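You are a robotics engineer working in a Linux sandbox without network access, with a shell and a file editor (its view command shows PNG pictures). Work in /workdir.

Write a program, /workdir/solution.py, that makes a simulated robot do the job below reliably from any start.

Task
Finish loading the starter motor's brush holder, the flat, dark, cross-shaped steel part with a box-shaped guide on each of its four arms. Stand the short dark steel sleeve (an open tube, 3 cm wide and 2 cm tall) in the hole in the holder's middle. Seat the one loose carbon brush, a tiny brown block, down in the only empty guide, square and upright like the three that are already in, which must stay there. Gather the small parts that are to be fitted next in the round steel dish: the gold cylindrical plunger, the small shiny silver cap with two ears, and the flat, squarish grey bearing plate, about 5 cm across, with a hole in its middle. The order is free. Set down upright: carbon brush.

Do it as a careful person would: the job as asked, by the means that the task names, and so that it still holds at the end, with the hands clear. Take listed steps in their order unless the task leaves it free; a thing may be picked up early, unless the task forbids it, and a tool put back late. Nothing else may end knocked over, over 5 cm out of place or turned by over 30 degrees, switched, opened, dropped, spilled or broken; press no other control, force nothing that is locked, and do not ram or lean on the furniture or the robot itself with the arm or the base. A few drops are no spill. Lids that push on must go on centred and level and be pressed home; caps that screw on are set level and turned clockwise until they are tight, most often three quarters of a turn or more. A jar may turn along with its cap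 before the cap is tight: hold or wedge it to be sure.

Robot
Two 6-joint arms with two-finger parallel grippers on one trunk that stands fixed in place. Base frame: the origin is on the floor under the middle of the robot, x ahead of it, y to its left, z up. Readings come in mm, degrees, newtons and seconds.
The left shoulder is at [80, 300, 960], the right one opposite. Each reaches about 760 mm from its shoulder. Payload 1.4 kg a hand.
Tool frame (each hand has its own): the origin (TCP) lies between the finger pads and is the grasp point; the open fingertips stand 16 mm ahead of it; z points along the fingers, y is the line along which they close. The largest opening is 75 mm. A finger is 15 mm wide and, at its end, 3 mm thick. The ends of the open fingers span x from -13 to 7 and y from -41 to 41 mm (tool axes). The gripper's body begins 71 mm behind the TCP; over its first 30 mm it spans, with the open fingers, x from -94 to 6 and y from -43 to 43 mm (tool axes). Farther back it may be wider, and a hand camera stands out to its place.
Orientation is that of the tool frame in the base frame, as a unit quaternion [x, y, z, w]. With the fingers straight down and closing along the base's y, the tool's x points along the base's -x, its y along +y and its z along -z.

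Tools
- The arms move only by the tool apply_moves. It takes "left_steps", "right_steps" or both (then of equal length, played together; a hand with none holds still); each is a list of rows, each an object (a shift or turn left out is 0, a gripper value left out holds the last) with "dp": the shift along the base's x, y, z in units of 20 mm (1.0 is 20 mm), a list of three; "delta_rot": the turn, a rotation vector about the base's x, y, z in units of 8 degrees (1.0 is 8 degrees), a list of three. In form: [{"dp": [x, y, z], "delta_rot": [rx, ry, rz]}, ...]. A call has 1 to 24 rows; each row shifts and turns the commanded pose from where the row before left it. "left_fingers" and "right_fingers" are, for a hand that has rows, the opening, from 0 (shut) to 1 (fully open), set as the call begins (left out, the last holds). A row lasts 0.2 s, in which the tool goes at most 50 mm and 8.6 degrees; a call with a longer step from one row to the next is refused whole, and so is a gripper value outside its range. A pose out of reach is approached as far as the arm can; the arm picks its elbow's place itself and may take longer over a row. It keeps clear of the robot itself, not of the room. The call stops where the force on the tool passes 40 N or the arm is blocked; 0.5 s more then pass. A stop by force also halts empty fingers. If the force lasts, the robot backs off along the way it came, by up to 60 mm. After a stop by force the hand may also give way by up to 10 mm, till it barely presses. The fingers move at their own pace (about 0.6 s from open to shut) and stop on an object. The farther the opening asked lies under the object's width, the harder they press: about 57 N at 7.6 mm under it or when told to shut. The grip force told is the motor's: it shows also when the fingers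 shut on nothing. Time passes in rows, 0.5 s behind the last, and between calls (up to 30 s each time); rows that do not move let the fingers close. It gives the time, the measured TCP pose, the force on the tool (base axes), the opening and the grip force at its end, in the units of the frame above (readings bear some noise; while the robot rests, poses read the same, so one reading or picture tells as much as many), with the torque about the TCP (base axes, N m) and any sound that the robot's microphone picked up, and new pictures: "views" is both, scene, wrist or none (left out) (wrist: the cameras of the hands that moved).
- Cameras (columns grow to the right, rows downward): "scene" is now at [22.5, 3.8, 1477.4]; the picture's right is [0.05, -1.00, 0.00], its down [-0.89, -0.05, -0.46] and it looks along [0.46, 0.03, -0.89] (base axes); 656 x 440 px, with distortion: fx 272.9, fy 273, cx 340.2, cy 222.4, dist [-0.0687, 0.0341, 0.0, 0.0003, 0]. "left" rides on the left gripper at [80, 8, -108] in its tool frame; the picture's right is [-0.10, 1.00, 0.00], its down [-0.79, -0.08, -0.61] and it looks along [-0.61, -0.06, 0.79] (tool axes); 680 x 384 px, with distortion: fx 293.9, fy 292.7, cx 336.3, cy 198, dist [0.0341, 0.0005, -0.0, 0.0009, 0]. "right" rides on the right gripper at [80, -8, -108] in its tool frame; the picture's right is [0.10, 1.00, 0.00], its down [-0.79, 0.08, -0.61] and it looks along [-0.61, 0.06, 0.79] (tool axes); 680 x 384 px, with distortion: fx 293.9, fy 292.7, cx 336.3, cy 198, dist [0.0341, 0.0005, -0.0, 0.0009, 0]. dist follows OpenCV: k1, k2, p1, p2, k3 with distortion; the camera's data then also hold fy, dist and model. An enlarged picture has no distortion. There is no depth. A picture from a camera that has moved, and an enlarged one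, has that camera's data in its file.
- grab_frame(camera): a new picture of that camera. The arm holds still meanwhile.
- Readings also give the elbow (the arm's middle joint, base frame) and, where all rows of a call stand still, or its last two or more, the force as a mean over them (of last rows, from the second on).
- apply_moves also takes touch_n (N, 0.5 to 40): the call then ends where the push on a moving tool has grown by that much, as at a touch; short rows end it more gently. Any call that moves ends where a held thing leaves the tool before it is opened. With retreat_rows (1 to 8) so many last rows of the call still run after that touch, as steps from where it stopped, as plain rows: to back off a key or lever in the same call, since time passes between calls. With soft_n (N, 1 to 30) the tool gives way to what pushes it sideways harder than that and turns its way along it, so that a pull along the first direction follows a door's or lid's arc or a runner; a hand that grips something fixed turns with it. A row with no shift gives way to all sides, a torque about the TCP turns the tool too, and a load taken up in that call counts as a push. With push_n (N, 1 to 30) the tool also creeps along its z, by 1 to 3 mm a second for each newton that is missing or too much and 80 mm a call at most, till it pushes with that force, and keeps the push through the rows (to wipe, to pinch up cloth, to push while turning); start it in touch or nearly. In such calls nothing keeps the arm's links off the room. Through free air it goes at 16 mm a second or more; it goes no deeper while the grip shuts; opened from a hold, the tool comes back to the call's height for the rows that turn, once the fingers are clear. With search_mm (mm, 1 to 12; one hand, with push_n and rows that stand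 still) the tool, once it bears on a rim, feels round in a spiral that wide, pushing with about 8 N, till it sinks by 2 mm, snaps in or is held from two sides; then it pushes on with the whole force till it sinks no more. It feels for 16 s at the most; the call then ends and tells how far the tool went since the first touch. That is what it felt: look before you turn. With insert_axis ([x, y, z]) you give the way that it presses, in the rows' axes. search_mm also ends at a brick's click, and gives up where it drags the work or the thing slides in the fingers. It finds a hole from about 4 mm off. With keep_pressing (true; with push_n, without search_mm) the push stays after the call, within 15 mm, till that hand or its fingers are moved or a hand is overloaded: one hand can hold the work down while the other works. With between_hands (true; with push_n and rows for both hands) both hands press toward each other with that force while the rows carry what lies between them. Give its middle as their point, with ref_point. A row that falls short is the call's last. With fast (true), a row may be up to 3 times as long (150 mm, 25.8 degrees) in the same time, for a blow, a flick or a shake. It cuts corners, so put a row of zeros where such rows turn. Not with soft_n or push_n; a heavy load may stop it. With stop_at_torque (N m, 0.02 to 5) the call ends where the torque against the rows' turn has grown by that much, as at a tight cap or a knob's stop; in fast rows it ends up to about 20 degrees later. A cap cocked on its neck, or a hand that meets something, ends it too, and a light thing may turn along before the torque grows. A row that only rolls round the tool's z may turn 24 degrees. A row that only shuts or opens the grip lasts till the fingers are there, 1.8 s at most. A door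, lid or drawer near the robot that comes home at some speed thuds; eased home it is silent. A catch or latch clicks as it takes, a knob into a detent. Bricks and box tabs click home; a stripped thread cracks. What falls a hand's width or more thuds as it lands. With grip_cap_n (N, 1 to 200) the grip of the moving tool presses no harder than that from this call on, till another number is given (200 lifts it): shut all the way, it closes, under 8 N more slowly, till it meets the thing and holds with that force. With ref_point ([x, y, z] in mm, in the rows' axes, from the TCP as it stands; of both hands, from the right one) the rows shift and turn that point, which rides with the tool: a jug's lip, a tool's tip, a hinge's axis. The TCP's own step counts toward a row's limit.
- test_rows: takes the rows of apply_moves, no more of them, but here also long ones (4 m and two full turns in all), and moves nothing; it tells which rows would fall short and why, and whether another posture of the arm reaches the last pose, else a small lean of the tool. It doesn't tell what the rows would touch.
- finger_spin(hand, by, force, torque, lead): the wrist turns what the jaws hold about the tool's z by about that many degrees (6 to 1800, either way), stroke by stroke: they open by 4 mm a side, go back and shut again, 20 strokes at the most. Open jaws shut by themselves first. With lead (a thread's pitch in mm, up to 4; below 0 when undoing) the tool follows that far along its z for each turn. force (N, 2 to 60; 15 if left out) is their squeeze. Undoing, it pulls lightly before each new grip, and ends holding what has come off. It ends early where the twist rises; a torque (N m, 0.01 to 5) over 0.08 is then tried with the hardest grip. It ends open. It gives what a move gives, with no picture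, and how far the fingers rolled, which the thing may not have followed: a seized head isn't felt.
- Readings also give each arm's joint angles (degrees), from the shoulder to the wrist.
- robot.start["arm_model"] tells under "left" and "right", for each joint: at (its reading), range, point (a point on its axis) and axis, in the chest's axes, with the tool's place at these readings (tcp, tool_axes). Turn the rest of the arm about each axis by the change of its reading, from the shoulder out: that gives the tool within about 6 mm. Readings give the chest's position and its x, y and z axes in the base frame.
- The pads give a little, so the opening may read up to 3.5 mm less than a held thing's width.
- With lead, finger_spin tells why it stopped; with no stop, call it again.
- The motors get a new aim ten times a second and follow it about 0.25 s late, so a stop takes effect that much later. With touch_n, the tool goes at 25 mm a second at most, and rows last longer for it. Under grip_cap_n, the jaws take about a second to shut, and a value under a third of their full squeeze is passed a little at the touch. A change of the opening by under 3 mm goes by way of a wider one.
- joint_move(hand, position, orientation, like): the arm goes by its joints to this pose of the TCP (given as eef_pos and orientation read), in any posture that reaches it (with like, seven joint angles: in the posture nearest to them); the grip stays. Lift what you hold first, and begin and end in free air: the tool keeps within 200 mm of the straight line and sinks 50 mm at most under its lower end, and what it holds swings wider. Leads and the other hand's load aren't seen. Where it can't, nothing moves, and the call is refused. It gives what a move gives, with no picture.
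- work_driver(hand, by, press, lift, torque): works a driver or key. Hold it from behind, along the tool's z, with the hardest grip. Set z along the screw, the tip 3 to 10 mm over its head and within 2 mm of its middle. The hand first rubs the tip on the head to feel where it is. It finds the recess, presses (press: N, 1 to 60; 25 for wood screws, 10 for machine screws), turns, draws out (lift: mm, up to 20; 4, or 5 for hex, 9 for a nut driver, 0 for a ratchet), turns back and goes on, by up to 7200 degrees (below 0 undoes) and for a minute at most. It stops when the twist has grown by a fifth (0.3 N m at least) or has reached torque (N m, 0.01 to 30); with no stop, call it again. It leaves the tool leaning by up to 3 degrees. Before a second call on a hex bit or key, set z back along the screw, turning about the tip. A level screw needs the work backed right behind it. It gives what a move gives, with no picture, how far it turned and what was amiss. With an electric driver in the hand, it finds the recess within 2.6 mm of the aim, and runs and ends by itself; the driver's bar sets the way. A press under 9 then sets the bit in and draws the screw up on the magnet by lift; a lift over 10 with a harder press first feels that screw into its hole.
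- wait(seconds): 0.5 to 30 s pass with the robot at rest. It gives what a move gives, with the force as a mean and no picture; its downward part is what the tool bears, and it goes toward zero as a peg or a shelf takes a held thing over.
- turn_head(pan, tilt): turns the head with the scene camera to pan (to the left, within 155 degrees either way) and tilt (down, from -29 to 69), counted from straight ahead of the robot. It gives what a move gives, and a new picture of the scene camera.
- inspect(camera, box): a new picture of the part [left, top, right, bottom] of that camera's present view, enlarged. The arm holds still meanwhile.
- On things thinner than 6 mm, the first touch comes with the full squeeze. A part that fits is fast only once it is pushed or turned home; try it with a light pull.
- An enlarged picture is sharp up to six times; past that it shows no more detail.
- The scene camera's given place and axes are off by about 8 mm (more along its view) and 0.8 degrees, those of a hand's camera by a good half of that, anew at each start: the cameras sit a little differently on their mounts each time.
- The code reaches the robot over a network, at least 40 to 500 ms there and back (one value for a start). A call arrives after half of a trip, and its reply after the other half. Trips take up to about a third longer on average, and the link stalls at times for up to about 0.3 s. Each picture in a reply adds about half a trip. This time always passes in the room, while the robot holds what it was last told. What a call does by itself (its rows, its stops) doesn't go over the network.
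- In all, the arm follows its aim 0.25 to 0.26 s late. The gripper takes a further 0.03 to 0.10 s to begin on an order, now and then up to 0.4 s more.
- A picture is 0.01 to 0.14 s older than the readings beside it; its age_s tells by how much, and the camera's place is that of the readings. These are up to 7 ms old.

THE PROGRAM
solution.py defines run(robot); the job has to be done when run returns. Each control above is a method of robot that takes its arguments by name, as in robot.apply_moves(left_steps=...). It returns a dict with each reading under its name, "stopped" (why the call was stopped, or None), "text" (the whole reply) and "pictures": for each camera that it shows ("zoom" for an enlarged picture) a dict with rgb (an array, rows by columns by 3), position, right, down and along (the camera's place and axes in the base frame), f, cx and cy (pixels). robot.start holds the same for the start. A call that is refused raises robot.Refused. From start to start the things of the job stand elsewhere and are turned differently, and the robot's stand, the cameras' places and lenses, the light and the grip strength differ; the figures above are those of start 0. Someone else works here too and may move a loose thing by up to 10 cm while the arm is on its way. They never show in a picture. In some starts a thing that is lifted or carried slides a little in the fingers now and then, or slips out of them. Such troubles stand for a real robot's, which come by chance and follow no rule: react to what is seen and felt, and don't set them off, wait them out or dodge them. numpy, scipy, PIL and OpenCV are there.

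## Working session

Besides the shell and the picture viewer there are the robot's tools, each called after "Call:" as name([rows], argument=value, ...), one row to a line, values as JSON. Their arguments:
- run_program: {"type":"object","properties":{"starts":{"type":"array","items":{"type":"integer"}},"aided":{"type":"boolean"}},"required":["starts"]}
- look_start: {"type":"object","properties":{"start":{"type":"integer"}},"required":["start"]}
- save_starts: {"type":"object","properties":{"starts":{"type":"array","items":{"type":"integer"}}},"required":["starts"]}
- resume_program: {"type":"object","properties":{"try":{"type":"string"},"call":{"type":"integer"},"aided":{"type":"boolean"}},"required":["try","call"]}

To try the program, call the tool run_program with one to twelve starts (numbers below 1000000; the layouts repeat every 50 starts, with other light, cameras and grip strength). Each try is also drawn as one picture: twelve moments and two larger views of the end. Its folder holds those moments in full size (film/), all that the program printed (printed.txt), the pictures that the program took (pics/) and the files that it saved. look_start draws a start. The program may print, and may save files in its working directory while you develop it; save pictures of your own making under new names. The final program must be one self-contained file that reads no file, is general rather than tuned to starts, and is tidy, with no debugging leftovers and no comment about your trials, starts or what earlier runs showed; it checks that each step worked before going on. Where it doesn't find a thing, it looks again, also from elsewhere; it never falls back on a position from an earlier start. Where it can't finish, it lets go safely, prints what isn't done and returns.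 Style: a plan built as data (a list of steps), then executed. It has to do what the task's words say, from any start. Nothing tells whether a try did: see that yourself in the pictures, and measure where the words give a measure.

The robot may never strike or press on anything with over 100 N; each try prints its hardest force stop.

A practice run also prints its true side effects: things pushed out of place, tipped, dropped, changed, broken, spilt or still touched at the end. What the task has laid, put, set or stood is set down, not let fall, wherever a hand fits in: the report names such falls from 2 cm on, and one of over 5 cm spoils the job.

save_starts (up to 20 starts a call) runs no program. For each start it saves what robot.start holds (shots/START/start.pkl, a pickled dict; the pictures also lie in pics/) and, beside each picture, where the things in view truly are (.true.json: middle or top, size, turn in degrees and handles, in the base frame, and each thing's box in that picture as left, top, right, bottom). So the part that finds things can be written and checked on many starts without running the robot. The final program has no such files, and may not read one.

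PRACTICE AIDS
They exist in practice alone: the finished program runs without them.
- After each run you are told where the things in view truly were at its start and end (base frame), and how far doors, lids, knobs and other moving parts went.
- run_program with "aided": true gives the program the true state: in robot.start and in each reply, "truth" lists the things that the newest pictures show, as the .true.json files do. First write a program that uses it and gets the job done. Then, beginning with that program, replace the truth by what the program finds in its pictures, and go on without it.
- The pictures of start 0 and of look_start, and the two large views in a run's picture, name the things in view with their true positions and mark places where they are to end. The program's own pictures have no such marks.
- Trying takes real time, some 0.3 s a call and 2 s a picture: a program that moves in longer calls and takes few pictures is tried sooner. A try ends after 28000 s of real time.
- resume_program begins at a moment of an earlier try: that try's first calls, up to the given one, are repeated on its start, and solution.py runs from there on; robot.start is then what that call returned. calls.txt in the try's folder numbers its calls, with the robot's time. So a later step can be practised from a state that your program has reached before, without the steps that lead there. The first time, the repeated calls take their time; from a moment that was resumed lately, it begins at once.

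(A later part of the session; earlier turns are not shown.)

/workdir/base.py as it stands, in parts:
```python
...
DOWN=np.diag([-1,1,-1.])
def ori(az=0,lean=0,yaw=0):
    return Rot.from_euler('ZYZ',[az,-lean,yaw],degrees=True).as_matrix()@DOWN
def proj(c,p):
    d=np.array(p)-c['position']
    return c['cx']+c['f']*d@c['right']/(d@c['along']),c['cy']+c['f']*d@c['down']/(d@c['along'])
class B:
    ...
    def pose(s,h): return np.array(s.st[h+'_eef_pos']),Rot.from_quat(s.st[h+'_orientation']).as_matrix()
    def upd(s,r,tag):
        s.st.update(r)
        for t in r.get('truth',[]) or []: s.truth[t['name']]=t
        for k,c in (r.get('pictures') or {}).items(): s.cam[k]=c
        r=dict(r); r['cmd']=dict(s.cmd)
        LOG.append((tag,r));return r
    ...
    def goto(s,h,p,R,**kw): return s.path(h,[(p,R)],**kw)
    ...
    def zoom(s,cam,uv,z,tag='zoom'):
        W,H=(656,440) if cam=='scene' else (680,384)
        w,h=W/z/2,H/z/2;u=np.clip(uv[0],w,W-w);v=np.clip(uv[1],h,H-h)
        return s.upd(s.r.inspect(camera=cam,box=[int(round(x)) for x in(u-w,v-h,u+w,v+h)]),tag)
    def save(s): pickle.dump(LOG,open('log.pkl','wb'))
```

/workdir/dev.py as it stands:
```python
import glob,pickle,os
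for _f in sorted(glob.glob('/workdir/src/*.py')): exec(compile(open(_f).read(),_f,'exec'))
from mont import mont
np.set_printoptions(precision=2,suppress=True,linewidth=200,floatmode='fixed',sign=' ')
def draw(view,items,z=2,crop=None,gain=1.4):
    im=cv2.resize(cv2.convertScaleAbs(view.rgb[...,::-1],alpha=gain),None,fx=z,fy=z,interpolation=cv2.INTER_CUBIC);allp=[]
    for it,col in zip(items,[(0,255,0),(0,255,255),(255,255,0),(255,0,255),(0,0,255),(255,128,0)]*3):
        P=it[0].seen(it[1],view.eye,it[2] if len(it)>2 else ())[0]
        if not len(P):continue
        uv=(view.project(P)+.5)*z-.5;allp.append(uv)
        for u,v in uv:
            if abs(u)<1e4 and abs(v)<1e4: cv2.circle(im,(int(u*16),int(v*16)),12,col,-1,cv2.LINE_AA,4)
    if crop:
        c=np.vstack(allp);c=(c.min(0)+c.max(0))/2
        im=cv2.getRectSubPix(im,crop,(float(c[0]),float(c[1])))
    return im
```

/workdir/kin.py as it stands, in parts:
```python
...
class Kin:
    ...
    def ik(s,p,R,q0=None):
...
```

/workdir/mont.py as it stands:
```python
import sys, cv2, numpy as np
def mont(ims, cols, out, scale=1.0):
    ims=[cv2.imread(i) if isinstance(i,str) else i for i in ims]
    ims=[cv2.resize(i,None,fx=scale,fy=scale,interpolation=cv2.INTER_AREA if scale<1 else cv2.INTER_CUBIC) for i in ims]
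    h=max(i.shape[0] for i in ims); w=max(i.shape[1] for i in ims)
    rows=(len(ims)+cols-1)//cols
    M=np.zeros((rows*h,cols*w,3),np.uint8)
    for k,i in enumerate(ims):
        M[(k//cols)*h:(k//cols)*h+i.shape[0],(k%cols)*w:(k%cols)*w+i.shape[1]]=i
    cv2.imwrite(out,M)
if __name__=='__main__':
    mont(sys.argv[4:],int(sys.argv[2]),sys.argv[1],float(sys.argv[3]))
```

```bash
cd /workdir
cat > e5.py <<'E'
def run(robot):
    b=B(robot);h='right'
    b.goto('left',[250,480,1000],DOWN)
    b.goto('right',[250,-480,1000],DOWN)
    b.upd(robot.turn_head(pan=0,tilt=55),'head')
    c=b.cam['scene']
    for x,ys in((390,(-375,-125,125,375)),(590,(-400,-133,133,400))):
        for y in ys: b.zoom('scene',proj(c,[x,y,800]),4.5 if x<400 else 5,'zs')
    g=np.array(b.truth['right brush guide']['top']);R=ori(-90,-25,0)
    b.goto(h,[420,-250,920],ori(-40,0,0),fingers=.16)
    P=g+[0,0,45]-R@[-3,0,16]
    b.goto(h,P+[0,0,30],R)
    c=b.upd(robot.grab_frame(camera='scene'),'frame')['pictures']['scene'];b.zoom('scene',proj(c,g+[0,0,60]),3,'fs')
    c=b.upd(robot.grab_frame(camera=h),'frame')['pictures'][h]
    for up,step in((20,20),(20,10),(20,5),(20,2.5),(12,3)):
        out=[]
        for n,dx in enumerate((0,0,0,0,0,1,1,2,2,-1,-1)):
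            b.goto(h,P+[dx,0,up],R)
            b.goto(h,P+[dx,0,0],R,step=step+.01,tag=f'rep{up}_{step}')
            out.append(b.pose(h)[0]-P-[dx,0,0])
            if step==5: b.zoom(h,proj(c,np.array(b.truth['brush holder']['centre'])+[0,0,10]),2.5,'hz')
        out=np.array(out);print(up,step,'mean',out.mean(0).round(2),'sd',out.std(0).round(2),'x',out[:,0].round(1))
    # hover, then go on
    for d in (3,5):
        out=[]
        for n in range(6):
            b.goto(h,P+[0,0,20],R);b.goto(h,P+[0,0,d],R,step=5);p=b.pose(h)[0]
            b.goto(h,P,R,tag='on');out.append(b.pose(h)[0]-p)
        out=np.array(out);print('on',d,out.mean(0).round(2),out.std(0).round(2))
    # touch bench
    b.goto(h,P+[0,0,40],R);b.goto(h,[400,-400,900],ori(0,0,0),fingers=0)
    for tn in(3,8):
        b.goto(h,[400,-400,850],DOWN)
        r=b.goto(h,[400,-400,795],DOWN,step=2.4,touch_n=tn,tag='touch');print(r['text'][:330])
        p=b.pose(h)[0];r=b.upd(robot.wait(seconds=.5),'w');print(r['right_eef_pos'],r['right_contact_force'])
        r=b.upd(robot.apply_moves(right_steps=[{'dp':[0,0,1.5]}],views='none'),'up');print(r['right_eef_pos'],r['right_contact_force'])
        b.cmd[h]=(b.pose(h)[0]+[0,0,4],DOWN)
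    b.save()
E
cat base.py kin.py e5.py > solution.py
```

```text
(no output)
```

```bash
cd /workdir && python3 - <<'E'
import json,glob
for s in range(30):
    T={}
    for f in glob.glob(f'shots/{s}/pics/*.true.json'):
        for t in json.load(open(f))['things']:T[t['name']]=t
    g=lambda n:(f"{T[n]['centre'][0]:.0f},{T[n]['centre'][1]:.0f}"+(f"/{T[n]['yaw']:.0f}" if n in('worn carbon brush','solenoid plunger') else '')) if n in T else '-'
    print(s,*[n.split()[-1][:3]+':'+g(n) for n in('brush holder','worn carbon brush','keeper sleeve','shaft cap','solenoid plunger','bearing plate','steel parts dish')])
E
```

```text
0 hol:470,-100 bru:328,-305/-34 sle:357,-18 cap:565,-88 plu:488,50/4 pla:345,327 dis:486,165
1 hol:570,-50 bru:597,-196/34 sle:484,79 cap:674,-101 plu:450,196/42 pla:532,326 dis:620,150
2 hol:520,-50 bru:389,-127/125 sle:399,19 cap:559,27 plu:398,290/-149 pla:452,400 dis:570,150
3 hol:520,-150 bru:457,-279/31 sle:433,-94 cap:636,-119 plu:374,137/106 pla:499,214 dis:570,50
4 hol:- bru:529,-339/-72 sle:444,-138 cap:518,-26 plu:384,17/-125 pla:446,196 dis:570,100
5 hol:470,-150 bru:355,-339/-4 sle:330,-40 cap:549,-155 plu:355,127/-97 pla:401,248 dis:514,2
6 hol:520,-100 bru:365,-259/4 sle:538,75 cap:599,-45 plu:457,91/-98 pla:495,351 dis:594,193
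7 hol:520,-100 bru:464,-185/163 sle:408,6 cap:608,-92 plu:444,142/81 pla:447,255 dis:570,100
8 hol:570,-100 bru:501,-315/3 sle:512,149 cap:668,-73 plu:452,247/-149 pla:492,330 dis:620,100
9 hol:520,-150 bru:471,-374/65 sle:533,-67 cap:593,-144 plu:375,42/9 pla:574,166 dis:570,50
10 hol:470,-150 bru:516,-255/67 sle:318,42 cap:471,-58 plu:344,124/-67 pla:463,216 dis:504,83
11 hol:470,-150 bru:480,-231/-100 sle:370,-100 cap:501,-60 plu:347,115/3 pla:379,245 dis:539,151
12 hol:470,-100 bru:392,-146/-156 sle:344,3 cap:584,-92 plu:344,191/50 pla:374,328 dis:507,243
13 hol:520,-50 bru:583,-150/79 sle:406,139 cap:572,25 plu:402,225/-122 pla:408,361 dis:570,150
14 hol:470,-150 bru:492,-278/51 sle:380,-38 cap:553,-239 plu:391,44/51 pla:434,275 dis:520,50
15 hol:470,-100 bru:546,-242/121 sle:485,-16 cap:543,-83 plu:351,133/50 pla:376,287 dis:497,116
16 hol:470,-150 bru:542,-195/-121 sle:411,5 cap:590,-94 plu:342,217/142 pla:439,192 dis:520,50
17 hol:570,-50 bru:450,-49/150 sle:434,23 cap:666,-19 plu:451,189/-82 pla:488,313 dis:602,172
18 hol:520,-100 bru:531,-265/68 sle:413,-26 cap:623,-135 plu:455,169/-84 pla:510,353 dis:570,100
19 hol:470,-50 bru:323,-134/95 sle:358,95 cap:444,26 plu:361,198/-82 pla:504,284 dis:520,150
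20 hol:520,-100 bru:545,-189/86 sle:416,-39 cap:611,-155 plu:361,182/-72 pla:441,250 dis:570,100
21 hol:520,-50 bru:377,-218/74 sle:398,-52 cap:623,-26 plu:370,277/-52 pla:557,390 dis:600,250
22 hol:470,-50 bru:450,-145/142 sle:366,-11 cap:547,6 plu:424,301/-106 pla:436,398 dis:387,160
23 hol:570,-50 bru:600,-192/13 sle:470,-61 cap:568,28 plu:498,67/71 pla:- dis:620,150
24 hol:520,-50 bru:575,-234/-163 sle:424,7 cap:607,40 plu:404,112/151 pla:441,300 dis:547,172
25 hol:470,-100 bru:450,-306/41 sle:395,-127 cap:548,-124 plu:370,87/134 pla:325,249 dis:520,100
26 hol:520,-100 bru:366,-284/96 sle:431,-91 cap:561,-172 plu:- pla:430,340 dis:534,93
27 hol:570,-100 bru:581,-201/-152 sle:572,-24 cap:669,-72 plu:478,62/74 pla:542,303 dis:611,106
28 hol:520,-100 bru:407,-263/36 sle:445,-61 cap:633,-68 plu:420,94/77 pla:406,218 dis:570,100
29 hol:520,-100 bru:- sle:440,-102 cap:536,-11 plu:433,158/176 pla:385,273 dis:570,100
```

Call:
run_program(starts=[23,0], aided=true)

```text
start 23: the program ran to its end; ended at 190 s after 183 calls; force stops 1, the hardest at 40 N; side effects: none; picture: runs/008_start23/film.png
truly, at the start (base frame, mm): keeper sleeve middle [470.0, -61.0, 809.0], turned 30.0 degrees; bore of the brush holder top [570.0, -50.0, 800.0], turned -90.0 degrees; worn carbon brush middle [600.0, -192.0, 807.0], turned 13.0 degrees; right brush guide top [570.0, -76.0, 803.0], turned -90.0 degrees; solenoid plunger middle [498.0, 67.0, 809.0], turned 71.0 degrees; dish top [620.0, 150.0, 814.0], turned -90.0 degrees; shaft cap middle [568.0, 28.0, 807.0], turned 142.0 degrees; steel parts dish middle [620.0, 150.0, 821.0], turned -90.0 degrees; carbon brush middle [545.0, -50.0, 810.0], turned -90.0 degrees; brush holder middle [570.0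, -50.0, 806.0], turned -90.0 degrees; carbon brush middle [596.0, -50.0, 810.0], turned -90.0 degrees; carbon brush middle [570.0, -24.0, 810.0], turned -90.0 degrees; scrap of emery cloth middle [762.0, -115.0, 806.0], its own corners [[746.0, -72.0, 805.0], [742.0, -157.0, 807.0], [779.0, -158.0, 806.0], [782.0, -74.0, 807.0]], 94% lying open
truly, at the end (base frame, mm): keeper sleeve middle [470.0, -61.0, 809.0], turned 30.0 degrees; bore of the brush holder top [571.0, -47.0, 800.0], turned -85.0 degrees; worn carbon brush middle [600.0, -192.0, 807.0], turned 13.0 degrees; right brush guide top [573.0, -72.0, 803.0], turned -85.0 degrees; solenoid plunger middle [498.0, 67.0, 809.0], turned 71.0 degrees; dish top [620.0, 150.0, 814.0], turned -90.0 degrees; shaft cap middle [568.0, 28.0, 807.0], turned 142.0 degrees; bearing plate middle [626.0, 377.0, 804.0], turned -64.0 degrees; steel parts dish middle [620.0, 150.0, 821.0], turned -90.0 degrees; carbon brush middle [547.0, -49.0, 810.0], turned -86.0 degrees; brush holder middle [571.0, -47.0, 806.0], turned -85.0 degrees; carbon brush middle [597.0, -45.0, 810.0], turned -85.0 degrees; carbon brush middle [570.0, -21.0, 810.0], turned -86.0 degrees
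truly, parts that move: centre plate turns from 0 (shut) to 360 (open) degrees: 0 at the start, 0 to 0 on the way, 0 at the end
20 20 mean [ -3.35  -1.25 -14.61] sd [1.78 0.58 3.39] x [-1.8 -3.1 -3.6 -3.3 -5.  -4.5 -6.4  0.8 -4.4 -2.7 -2.8]
20 10 mean [ -2.32  -0.71 -11.06] sd [1.52 0.58 4.25] x [-1.2 -1.6 -2.1 -3.6 -2.  -3.2 -0.7 -6.4 -1.9 -1.2 -1.6]
20 5 mean [-1.1  -0.41 -7.65] sd [1.11 0.39 3.22] x [-1.8 -0.9 -0.5 -0.3 -1.   0.5 -2.  -0.3 -1.6 -0.4 -3.8]
20 2.5 mean [-2.12 -0.54 -8.49] sd [0.52 0.32 1.58] x [-1.7 -2.8 -1.8 -2.2 -3.1 -1.9 -1.6 -2.4 -1.8 -2.6 -1.4]
12 3 mean [-1.69 -0.23 -4.52] sd [0.87 0.41 3.38] x [-1.6 -2.1 -1.7  0.3 -1.6 -1.1 -3.4 -1.3 -1.8 -2.5 -1.8]
on 3 [-0.22 -0.35 -2.83] [0.89 0.72 2.39]
on 5 [-0.83 -0.32 -6.1 ] [0.47 0.6  1.19]
clock: 179.9
left_eef_pos: [248.7, 483.0, 999.6]
left_orientation: [0.0, 1.0, 0.001, -0.002]
left_contact_force: [0.3, 0.3, -0.7]
left_ft_torque: [-0.01, -0.03, -0.01]
left_gripper_width: 74.8
left_grip_force: 0.0
left_joint angles: [-38.0, 5.4, 0.0, 94.6, 80.2, 90.2, -38.0]
left_elbow: [96.5, 326.2, 1220.0]
right_eef_pos: [426.
[426.9, -391.2, 820.9] [0.2, 0.6, 0.2]
[423.8, -389.7, 844.1] [-3.8, 0.4, -1.4]
clock: 188.2
left_eef_pos: [248.7, 483.0, 999.6]
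left_orientation: [0.0, 1.0, 0.001, -0.002]
left_contact_force: [-0.5, 0.6, 1.1]
left_ft_torque: [0.04, 0.0, -0.03]
left_gripper_width: 74.8
left_grip_force: 0.1
left_joint angles: [-38.0, 5.4, 0.0, 94.6, 80.2, 90.2, -38.0]
left_elbow: [96.1, 328.0, 1223.8]
right_eef_pos: [406.2, 
[406.4, -401.9, 815.8] [0.2, -0.4, 0.7]
[404.3, -400.9, 837.7] [4.9, -1.4, -1.5]

start 0: the program ran to its end; ended at 191 s after 183 calls; force stops 0; side effects: none; picture: runs/008_start0/film.png
truly, at the start (base frame, mm): keeper sleeve middle [357.0, -18.0, 809.0], turned -175.0 degrees; bore of the brush holder top [470.0, -100.0, 800.0], turned -90.0 degrees; worn carbon brush middle [328.0, -305.0, 807.0], turned -34.0 degrees; right brush guide top [470.0, -126.0, 803.0], turned -90.0 degrees; solenoid plunger middle [488.0, 50.0, 809.0], turned 4.0 degrees; dish top [486.0, 165.0, 814.0], turned 175.0 degrees; shaft cap middle [565.0, -88.0, 807.0], turned 87.0 degrees; bearing plate middle [345.0, 327.0, 804.0], turned -167.0 degrees; steel parts dish middle [486.0, 165.0, 821.0], turned 175.0 degrees; carbon brush middle [445.0, -100.0, 810.0], turned -90.0 degrees; carbon brush middle [470.0, -74.0, 810.0], turned -90.0 degrees; brush holder middle [470.0, -100.0, 806.0], turned -90.0 degrees; carbon brush middle [496.0, -100.0, 810.0], turned -90.0 degrees
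truly, at the end (base frame, mm): keeper sleeve middle [357.0, -18.0, 809.0], turned -175.0 degrees; bore of the brush holder top [470.0, -100.0, 800.0], turned -90.0 degrees; worn carbon brush middle [328.0, -305.0, 807.0], turned -34.0 degrees; right brush guide top [470.0, -126.0, 803.0], turned -90.0 degrees; solenoid plunger middle [488.0, 50.0, 809.0], turned 4.0 degrees; dish top [486.0, 165.0, 814.0], turned 175.0 degrees; shaft cap middle [565.0, -88.0, 807.0], turned 87.0 degrees; bearing plate middle [345.0, 327.0, 804.0], turned -167.0 degrees; steel parts dish middle [486.0, 165.0, 821.0], turned 175.0 degrees; carbon brush middle [445.0, -100.0, 810.0], turned -90.0 degrees; brush holder middle [470.0, -100.0, 806.0], turned -90.0 degrees; carbon brush middle [496.0, -100.0, 810.0], turned -90.0 degrees; carbon brush middle [470.0, -74.0, 810.0], turned -90.0 degrees; scrap of emery cloth middle [662.0, -165.0, 806.0], its own corners [[646.0, -122.0, 805.0], [642.0, -207.0, 807.0], [679.0, -208.0, 806.0], [682.0, -124.0, 807.0]], 94% lying open; brush spring middle [695.0, -190.0, 809.0], turned 20.0 degrees; green screwdriver middle [755.0, -306.0, 814.0], turned -156.0 degrees
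truly, parts that move: centre plate turns from 0 (shut) to 360 (open) degrees: 0 at the start, 0 to 0 on the way, 0 at the end; spring coil slides from 0 (shut) to 5 (open) mm: 0 at the start, 0 to 0 on the way, 0 at the end
20 20 mean [ 1.95 -0.79  6.48] sd [0.63 0.45 0.98] x [1.  1.3 2.1 1.1 1.8 3.  2.2 2.3 1.5 2.8 2.3]
20 10 mean [ 1.65 -0.78  6.52] sd [0.64 0.44 0.87] x [0.9 1.  1.3 2.7 2.5 0.9 1.7 1.6 2.  2.4 1.1]
20 5 mean [ 1.   -0.79  5.59] sd [0.38 0.32 0.5 ] x [2.  1.1 1.1 0.9 0.6 1.1 0.9 1.1 0.4 0.9 0.9]
20 2.5 mean [ 0.85 -0.66  5.64] sd [0.32 0.25 0.36] x [0.4 1.4 0.9 1.1 0.5 1.1 0.6 1.  1.2 0.6 0.5]
12 3 mean [ 0.85 -0.54  5.19] sd [0.49 0.23 1.44] x [1.4 1.4 0.1 0.9 0.8 1.6 0.5 0.5 1.4 0.4 0.4]
on 3 [ 0.07  0.22 -1.77] [0.4  0.55 0.67]
on 5 [ 0.52 -0.02 -2.38] [0.44 0.49 0.54]
clock: 181.3
left_eef_pos: [248.8, 480.4, 1002.0]
left_orientation: [-0.002, 1.0, 0.001, 0.001]
left_contact_force: [0.5, -0.3, 0.9]
left_ft_torque: [0.0, 0.0, 0.01]
left_gripper_width: 75.1
left_grip_force: 0.1
left_joint angles: [-37.8, 4.9, 0.0, 94.4, 80.5, 90.0, -37.5]
left_elbow: [94.4, 326.3, 1222.0]
right_eef_pos: [400.5,
[400.1, -398.5, 846.4] [1.6, -0.2, -0.8]
[398.3, -397.9, 871.7] [0.5, -0.2, -2.9]
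clock: 189.4
left_eef_pos: [248.7, 480.4, 1002.0]
left_orientation: [-0.002, 1.0, 0.001, 0.001]
left_contact_force: [-0.1, 0.6, 0.6]
left_ft_torque: [0.03, 0.01, -0.02]
left_gripper_width: 75.1
left_grip_force: 0.1
left_joint angles: [-37.8, 4.9, 0.0, 94.4, 80.5, 90.0, -37.5]
left_elbow: [94.4, 326.3, 1222.0]
right_eef_pos: [400
[400.9, -401.4, 816.5] [0.7, -0.3, 0.6]
[397.3, -399.5, 840.9] [-3.6, 0.4, -0.8]
```

View /workdir/runs/008_start23/film.png

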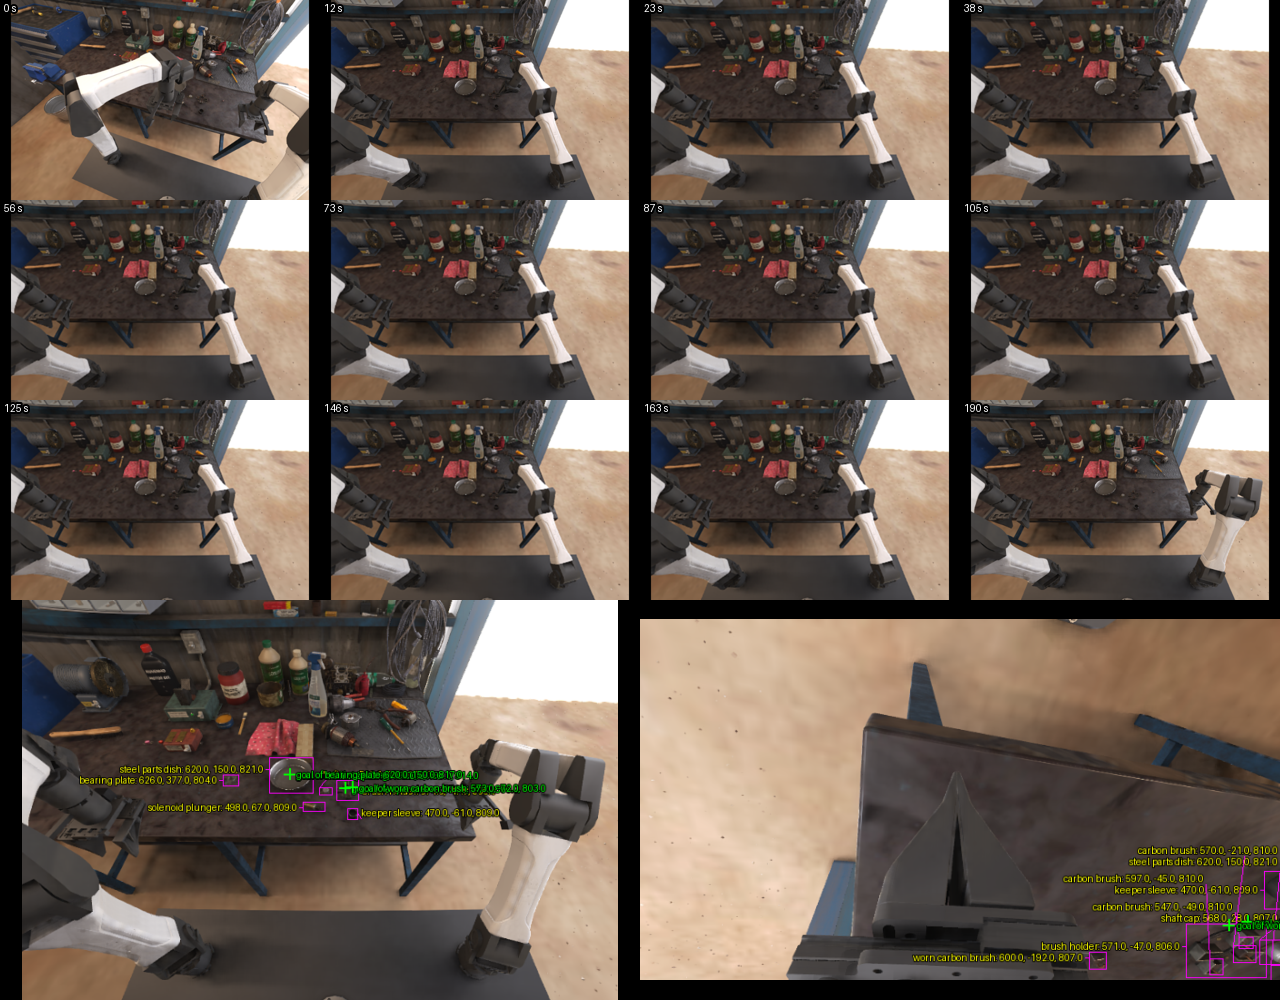

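```bash
cd /workdir && cat > t9.py <<'E'
from dev import *
L=pickle.load(open('runs/008_start23/log.pkl','rb'))
for n,(tag,r) in enumerate(L):
    if 'right_eef_pos' in r and (n<24 or r.get('stopped')): print(n,tag,r.get('stopped'),np.array(r['right_eef_pos'])-r['cmd']['right'][0] if r['cmd'] else '',np.array(r['right_joint angles']),np.array(r['right_contact_force']))
ims=[]
for d in('008_start23','008_start0'):
    L=pickle.load(open(f'runs/{d}/log.pkl','rb'))
    ims+=[r['pictures']['zoom']['rgb'][...,::-1] for t,r in L if t=='fs']+[r['pictures']['right']['rgb'][...,::-1] for t,r in L if t=='frame' and 'right' in r['pictures']]+[r['pictures']['zoom']['rgb'][...,::-1] for t,r in L if t=='hz'][:1]
mont([cv2.convertScaleAbs(i,alpha=1.3) for i in ims],3,'v/m1.png',.9)
E
python3 t9.py
```

```text
0 start None  [ 0.20 26.70  0.00 93.30 59.50 90.40 -0.20] [ 1.20  0.30 -0.50]
1 move None [ 0.00  0.20  0.00] [ 0.20 26.70  0.00 93.30 59.50 90.40 -0.20] [ 0.00  0.00 -0.30]
2 move None [-2.80 -0.10 -6.30] [-37.70   5.40   0.00  96.00  79.50  90.50 -37.40] [ 0.60  0.50 -2.40]
3 head None [-2.80 -0.20 -6.30] [-37.70   5.40   0.00  96.00  79.50  90.40 -37.40] [ 0.40 -0.60 -2.20]
12 move None [-1.00  0.90  1.80] [  3.20  27.40   0.00  83.70  68.50  89.80  43.10] [-6.30  0.10 -1.50]
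13 move None [ 1.20 -0.26  5.23] [  12.20   65.60    0.00   30.00   77.20   65.90  103.30] [-12.90  -2.50  -1.00]
17 move None [  2.10   0.24 -13.77] [  12.20   67.90    0.00   31.90   74.50   65.90  103.20] [-4.60 -0.20 -2.30]
18 rep20_20 None [ -1.80  -1.06 -13.67] [  12.20   68.70    0.00   34.80   72.50   65.90  103.30] [13.50  2.40 -1.50]
19 move None [ 7.30  1.24  9.83] [  12.20   65.70    0.00   31.40   74.30   65.90  103.20] [-11.70  -1.30  -2.00]
20 rep20_20 None [ -3.10  -1.56 -10.37] [  12.20   68.20    0.00   35.10   72.90   65.90  103.20] [11.10  1.40 -0.20]
21 move None [ 10.80   2.14  14.63] [  12.20   65.60    0.00   30.60   73.90   65.90  103.30] [-13.20  -1.50  -1.30]
22 rep20_20 None [ -3.60  -0.76 -15.87] [  12.20   68.80    0.00   35.00   72.60   65.90  103.30] [14.70  2.20 -1.50]
23 move None [ 12.80   2.24  14.93] [  12.20   66.10    0.00   29.80   73.90   65.90  103.30] [-14.30  -1.80  -1.80]
174 move stopped in row 1 (right hand): the force on the tool passed its limit at 40 N (the readings are from after the stop); the commanded pose is now the measured one [ 27.90   7.54 -33.27] [  11.90   70.80    0.00   28.10   69.10   64.00  103.40] [-18.30  -3.50  -1.60]
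177 touch stopped in row 3 (right hand): the force on the tool changed by as much as was asked; the commanded pose now lies on the row's line, as far along as the tool got [ 26.90   9.30  25.80] [-14.10  43.60   0.00  81.90  58.50  85.00 -16.90] [-2.20  1.60  0.10]
181 touch stopped in row 23 (right hand): the force on the tool changed by as much as was asked; the commanded pose now lies on the row's line, as far along as the tool got [ 6.20 -1.90 20.90] [-16.30  39.70   0.00  89.70  53.80  85.20 -19.10] [ 0.80 -0.70  1.20]
```

View /workdir/v/m1.png

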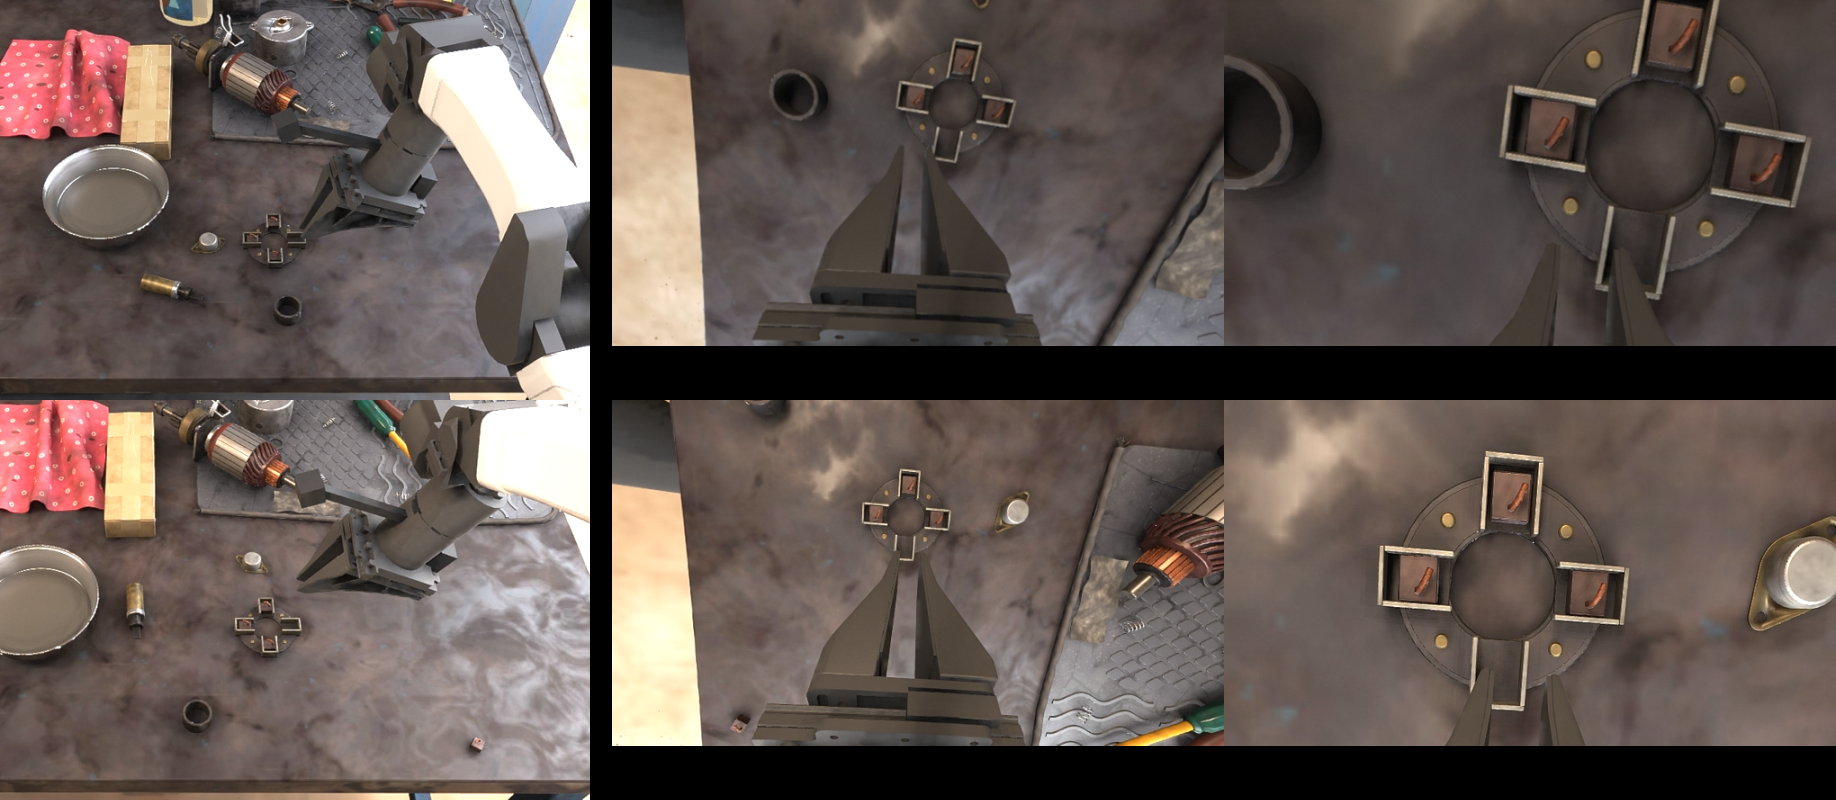

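```bash
cd /workdir && cat > t9.py <<'E'
from dev import *
from kin import Kin,J
np.set_printoptions(precision=1)
for d,ns in(('008_start23',list(range(12,26))+list(range(39,45))+list(range(62,72))+list(range(95,101))+list(range(117,123))+list(range(137,146))+list(range(170,176))),('008_start0',list(range(12,22))+list(range(95,101))+list(range(137,143)))):
  L=pickle.load(open(f'runs/{d}/log.pkl','rb'));k=Kin(L[0][1]['arm_model']['right']);pq=None
  for n,(tag,r) in enumerate(L):
    if 'right_eef_pos' in r and r['cmd']:
        q=np.array(r['right_joint angles'])[J];qc,e=k.ik(*r['cmd']['right'],q)
        if n in ns:print(n,f'{tag:9s}',f"{r['clock']:.1f}",'dcmd',(qc-pq)[1:4] if pq is not None else '','err',(q-qc),'xz',(np.array(r['right_eef_pos'])-r['cmd']['right'][0])[[0,2]],'F',np.array(r['right_contact_force'])[[0,2]])
        pq=qc
E
python3 t9.py
```

```text
12 move      9.5 dcmd [ 22.9 -11.6 -11.4] err [ 0.0 -0.7  0.6 -0.3 -0.2 -0.1] xz [-1.0  1.8] F [-6.3 -1.5]
13 move      11.5 dcmd [ 40.7 -58.1  11.8] err [ 0.1 -3.1  5.0 -3.4  0.3 -0.1] xz [ 1.2  5.2] F [-12.9  -1.0]
17 move      12.8 dcmd [-1.3  4.9 -3.6] err [ 0.1  0.5  2.0 -2.6  0.3 -0.2] xz [  2.1 -13.8] F [-4.6 -2.3]
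18 rep20_20  13.6 dcmd [-0.9  6.2 -5.4] err [ 0.1  2.1 -1.3  0.8  0.3 -0.1] xz [ -1.8 -13.7] F [13.5 -1.5]
19 move      14.4 dcmd [ 0.9 -6.2  5.4] err [ 0.1 -1.7  1.5 -2.8  0.3 -0.2] xz [ 7.3  9.8] F [-11.7  -2.0]
20 rep20_20  15.2 dcmd [-0.9  6.2 -5.4] err [ 0.1  1.6 -1.0  1.2  0.3 -0.2] xz [ -3.1 -10.4] F [11.1 -0.2]
21 move      16.0 dcmd [ 0.9 -6.2  5.4] err [ 0.1 -1.8  0.7 -3.2  0.3 -0.1] xz [ 10.8  14.6] F [-13.2  -1.3]
22 rep20_20  16.9 dcmd [-0.9  6.2 -5.4] err [ 0.1  2.2 -1.1  0.9  0.3 -0.1] xz [ -3.6 -15.9] F [14.7 -1.5]
23 move      17.7 dcmd [ 0.9 -6.2  5.4] err [ 0.1 -1.3 -0.1 -3.2  0.3 -0.1] xz [ 12.8  14.9] F [-14.3  -1.8]
24 rep20_20  18.5 dcmd [-0.9  6.2 -5.4] err [ 0.1  2.4 -2.0  1.7  0.3 -0.1] xz [ -3.3 -13.7] F [ 9.6  1.2]
25 move      19.3 dcmd [ 0.9 -6.2  5.4] err [-0.0 -1.1 -0.6 -3.6  0.3 -0.1] xz [ 15.8  15.4] F [-13.7  -2.0]
39 move      31.1 dcmd [ 1.4 -7.3  5.9] err [-0.0 -1.8  0.8 -2.8  0.3 -0.1] xz [  9.4  13.7] F [-12.9  -0.5]
40 rep20_10  32.1 dcmd [-0.9  6.2 -5.4] err [-0.0  1.0 -0.7  0.6  0.3 -0.1] xz [-1.2 -7.1] F [14.4 -0.3]
41 move      32.9 dcmd [ 0.9 -6.2  5.4] err [ 0.1 -1.9  2.1 -2.5  0.3 -0.1] xz [ 5.0  8.7] F [-12.8  -1.0]
42 rep20_10  33.9 dcmd [-0.9  6.2 -5.4] err [ 0.1  0.9 -0.3  0.4  0.3 -0.1] xz [-1.6 -7.3] F [ 3.3 -0.1]
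43 move      34.7 dcmd [ 0.9 -6.2  5.4] err [-0.0 -2.1  1.0 -3.0  0.3 -0.1] xz [ 10.0  15.7] F [-13.7  -1.5]
44 rep20_10  35.8 dcmd [-0.9  6.2 -5.4] err [ 0.1  1.1 -0.0  0.1  0.3 -0.1] xz [ -2.1 -10.0] F [14.2 -0.3]
62 rep20_5   53.0 dcmd [-0.9  6.2 -5.4] err [ 0.1  0.8 -0.3  0.4  0.3 -0.1] xz [-1.8 -6.8] F [12.3 -0.5]
64 move      54.2 dcmd [ 0.9 -6.2  5.4] err [ 0.1 -0.7  0.7 -3.1  0.3 -0.1] xz [ 9.5  4.6] F [-12.7  -2.2]
65 rep20_5   55.6 dcmd [-0.9  6.2 -5.4] err [ 0.1  0.7 -0.4  0.3  0.3  0.0] xz [-0.9 -5.6] F [ 11.1   0.8]
67 move      56.7 dcmd [ 0.9 -6.2  5.4] err [-0.0 -1.3  0.9 -3.0  0.3 -0.1] xz [ 9.4  9.3] F [-12.6  -1.5]
68 rep20_5   58.1 dcmd [-0.9  6.2 -5.4] err [ 0.1  0.5 -0.2  0.1  0.3 -0.1] xz [-0.5 -4.6] F [ 7.5 -0.1]
70 move      59.1 dcmd [ 0.9 -6.2  5.4] err [ 0.1 -2.0  0.8 -2.9  0.3 -0.1] xz [ 10.1  15.9] F [-5.3 -0.7]
71 rep20_5   60.5 dcmd [-0.9  6.2 -5.4] err [ 0.2  1.0 -1.1  0.6  0.3  0.0] xz [-0.3 -5.0] F [13.7 -0.2]
95 rep20_2.5 80.6 dcmd [-0.9  6.2 -5.4] err [ 0.1  1.1 -0.7  0.6  0.2  0.0] xz [-1.7 -7.6] F [14.2 -0.6]
96 move      81.4 dcmd [ 0.9 -6.2  5.4] err [-0.0 -1.4  0.2 -3.3  0.2 -0.1] xz [ 12.4  13.4] F [-13.9  -1.3]
97 rep20_2.5 83.7 dcmd [-0.9  6.2 -5.4] err [ 0.1  1.2 -0.1  0.3  0.2  0.0] xz [ -2.8 -10.6] F [10.1 -0.3]
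98 move      84.5 dcmd [ 0.9 -6.2  5.4] err [ 0.1 -1.4  0.4 -3.2  0.2 -0.1] xz [ 11.7  13.2] F [-13.0  -1.5]
99 rep20_2.5 86.7 dcmd [-0.9  6.2 -5.4] err [-0.0  1.2 -0.6  0.6  0.2 -0.1] xz [-1.8 -8.4] F [ 12.5   0.1]
100 move      87.5 dcmd [ 0.9 -6.2  5.4] err [ 0.1 -1.1 -0.0 -3.1  0.2 -0.1] xz [ 12.0  12.0] F [-12.4  -1.8]
117 rep12_3   113.4 dcmd [-0.3  3.4 -3.0] err [ 0.1  0.2 -0.2  0.5  0.2  0.0] xz [-1.6 -1.4] F [ 5.9 -0.4]
118 move      114.2 dcmd [ 0.3 -3.4  3.0] err [-0.0 -1.0  1.7 -0.8  0.2  0.0] xz [-1.2  0.9] F [-8.9 -2.6]
119 rep12_3   115.8 dcmd [-0.3  3.4 -3.0] err [ 0.2  0.4  0.2  0.1  0.2  0.0] xz [-2.1 -5.5] F [12.4 -0.2]
120 move      116.6 dcmd [ 0.3 -3.4  3.0] err [ 0.1 -1.1  2.4 -1.0  0.2  0.0] xz [-3.0 -2.4] F [-10.0  -1.7]
121 rep12_3   118.0 dcmd [-0.3  3.4 -3.0] err [ 0.1  0.3  0.1  0.2  0.2  0.0] xz [-1.7 -3.5] F [ 6.9  1.0]
122 move      118.8 dcmd [ 0.3 -3.4  3.0] err [ 0.1 -0.9  1.9 -1.1  0.2  0.0] xz [-1.2 -0.8] F [-8.5 -0.5]
137 rep12_3   136.1 dcmd [-0.2  3.2 -3.0] err [ 0.0  1.0 -0.4  0.6  0.2  0.0] xz [-1.8 -6.9] F [-1.3 -0.7]
138 move      137.1 dcmd [ 1.4 -7.3  5.9] err [ 0.2 -2.1  1.3 -2.7  0.2  0.0] xz [  7.9  14.4] F [-12.5  -1.2]
139 move      138.5 dcmd [-0.8  5.5 -4.7] err [ 0.2  1.2 -0.5  0.6  0.2  0.0] xz [-2.9 -8.7] F [-0.2 -0.9]
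140 on        139.3 dcmd [-0.0  0.8 -0.7] err [ 0.1  0.9 -0.0  0.3  0.2  0.0] xz [-2.7 -8.9] F [ 8.8  1.0]
141 move      140.3 dcmd [ 0.9 -6.2  5.4] err [ 0.1 -1.6  2.0 -2.5  0.2  0.0] xz [ 4.3  6.2] F [-13.4  -1.6]
142 move      141.8 dcmd [-0.8  5.5 -4.7] err [ 0.2  0.8  0.0  0.3  0.2  0.0] xz [-2.8 -7.2] F [ 11.4   0.0]
143 on        142.8 dcmd [-0.0  0.8 -0.7] err [ 0.1  0.4  1.0 -0.1  0.2  0.0] xz [-3.9 -9.0] F [-7.7 -1.0]
144 move      143.6 dcmd [ 0.9 -6.2  5.4] err [-0.0 -2.0  2.7 -2.2  0.2  0.0] xz [ 2.4  6.7] F [-14.2  -2.2]
145 move      145.0 dcmd [-0.8  5.5 -4.7] err [ 0.1  0.7 -0.7  0.6  0.1  0.0] xz [-1.4 -3.7] F [ 6.0  0.7]
170 on        169.8 dcmd [-0.1  1.3 -1.2] err [ 0.1  1.1 -0.7  0.8  0.1  0.0] xz [-2.4 -7.3] F [ 11.1   0.1]
171 move      170.8 dcmd [ 0.9 -6.2  5.4] err [ 0.1 -1.0  0.4 -3.3  0.1  0.0] xz [ 11.3   9.4] F [-14.6  -3.2]
172 move      172.0 dcmd [-0.8  4.9 -4.2] err [ 0.1  1.1 -1.1  0.7  0.1  0.0] xz [-0.4 -5.2] F [10.6 -0.7]
173 on        172.8 dcmd [-0.1  1.3 -1.2] err [ 0.1  1.3 -1.3  1.1  0.1  0.0] xz [-1.7 -6.9] F [ 7.8  0.9]
174 move      174.5 dcmd [  7.4 -24.0  16.6] err [ -0.2  -3.2  16.0 -19.2  -1.6   0.0] xz [ 27.9 -33.3] F [-18.3  -1.6]
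175 move      177.6 dcmd [-44.6  73.6 -23.4] err [  0.6  11.6 -10.7   3.3  -5.0  -2.1] xz [ 28.6 -31.4] F [ 8.9  1.1]
12 move      9.3 dcmd [ 23.0 -11.6 -11.4] err [-0.4 -0.6  0.5  0.3 -0.2 -0.4] xz [-2.7  2.2] F [-8.4 -2.7]
13 move      11.4 dcmd [  6.4   4.1 -14.4] err [ 0.0 -0.4  0.1  0.4  0.4 -0.1] xz [-0.9  2.0] F [-4.3  0.2]
17 move      12.8 dcmd [ 0.7  1.2 -1.9] err [ 0.0 -0.7  0.1  0.1  0.3 -0.1] xz [ 0.4  4.2] F [ 4.0  1.3]
18 rep20_20  13.6 dcmd [ 1.7  2.1 -3.8] err [ 0.0 -0.7 -0.1  0.2  0.3 -0.1] xz [ 1.0  4.9] F [ 0.4  2.0]
19 move      14.5 dcmd [-1.7 -2.1  3.8] err [-0.1  0.9  1.0 -0.4  0.3 -0.1] xz [ -4.3 -11.0] F [ 0.9 -2.1]
20 rep20_20  15.3 dcmd [ 1.7  2.1 -3.8] err [-0.1 -0.8  0.0  0.0  0.3 -0.1] xz [ 1.3  4.9] F [ 2.5  2.3]
21 move      16.2 dcmd [-1.7 -2.1  3.8] err [-0.2  0.8  0.7 -0.1  0.3 -0.1] xz [-3.6 -9.4] F [-2.0 -3.4]
95 rep20_2.5 81.9 dcmd [ 1.7  2.1 -3.8] err [-0.1 -0.9  0.1  0.2  0.2 -0.1] xz [ 0.4  5.1] F [-0.6  1.4]
96 move      82.8 dcmd [-1.7 -2.1  3.8] err [-0.1  0.6  1.4 -0.5  0.2 -0.1] xz [ -5.7 -10.7] F [ 0.0 -2.5]
97 rep20_2.5 85.0 dcmd [ 1.7  2.1 -3.8] err [-0.1 -0.8 -0.2  0.3  0.2 -0.1] xz [ 1.4  6.1] F [ 0.2  1.7]
98 move      85.8 dcmd [-1.7 -2.1  3.8] err [-0.1  0.9  0.5 -0.2  0.2 -0.1] xz [-2.4 -8.8] F [-1.9 -1.8]
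99 rep20_2.5 88.0 dcmd [ 1.7  2.1 -3.8] err [-0.1 -0.8 -0.2  0.4  0.2 -0.1] xz [ 0.9  5.7] F [-0.9  1.7]
100 move      88.9 dcmd [-1.7 -2.1  3.8] err [-0.2  0.6  1.0  0.0  0.2 -0.1] xz [-5.0 -8.7] F [-1.4 -2.7]
137 rep12_3   138.0 dcmd [ 1.0  1.2 -2.3] err [-0.0 -0.3 -0.1  0.3  0.1 -0.2] xz [ 0.4  2.6] F [ 5.5  0.2]
138 move      138.9 dcmd [-1.5 -2.5  3.9] err [ 0.0  0.9  0.9 -0.4  0.1 -0.1] xz [-4.1 -9.8] F [ 0.3 -2.7]
139 move      140.3 dcmd [ 1.4  1.8 -3.2] err [ 0.0 -0.5 -0.2  0.4  0.1 -0.1] xz [ 0.3  4.0] F [ 0.5  1.6]
140 on        141.2 dcmd [ 0.3  0.3 -0.6] err [-0.1 -0.8  0.1  0.3  0.1 -0.1] xz [ 0.1  5.0] F [-0.2  1.2]
141 move      142.1 dcmd [-1.7 -2.1  3.8] err [-0.1  0.8  1.0 -0.4  0.1 -0.1] xz [ -4.6 -10.1] F [-1.1 -2.7]
142 move      143.5 dcmd [ 1.4  1.8 -3.2] err [ 0.0 -0.6 -0.2  0.5  0.1 -0.1] xz [ 0.6  5.2] F [ 0.3  2.3]
```

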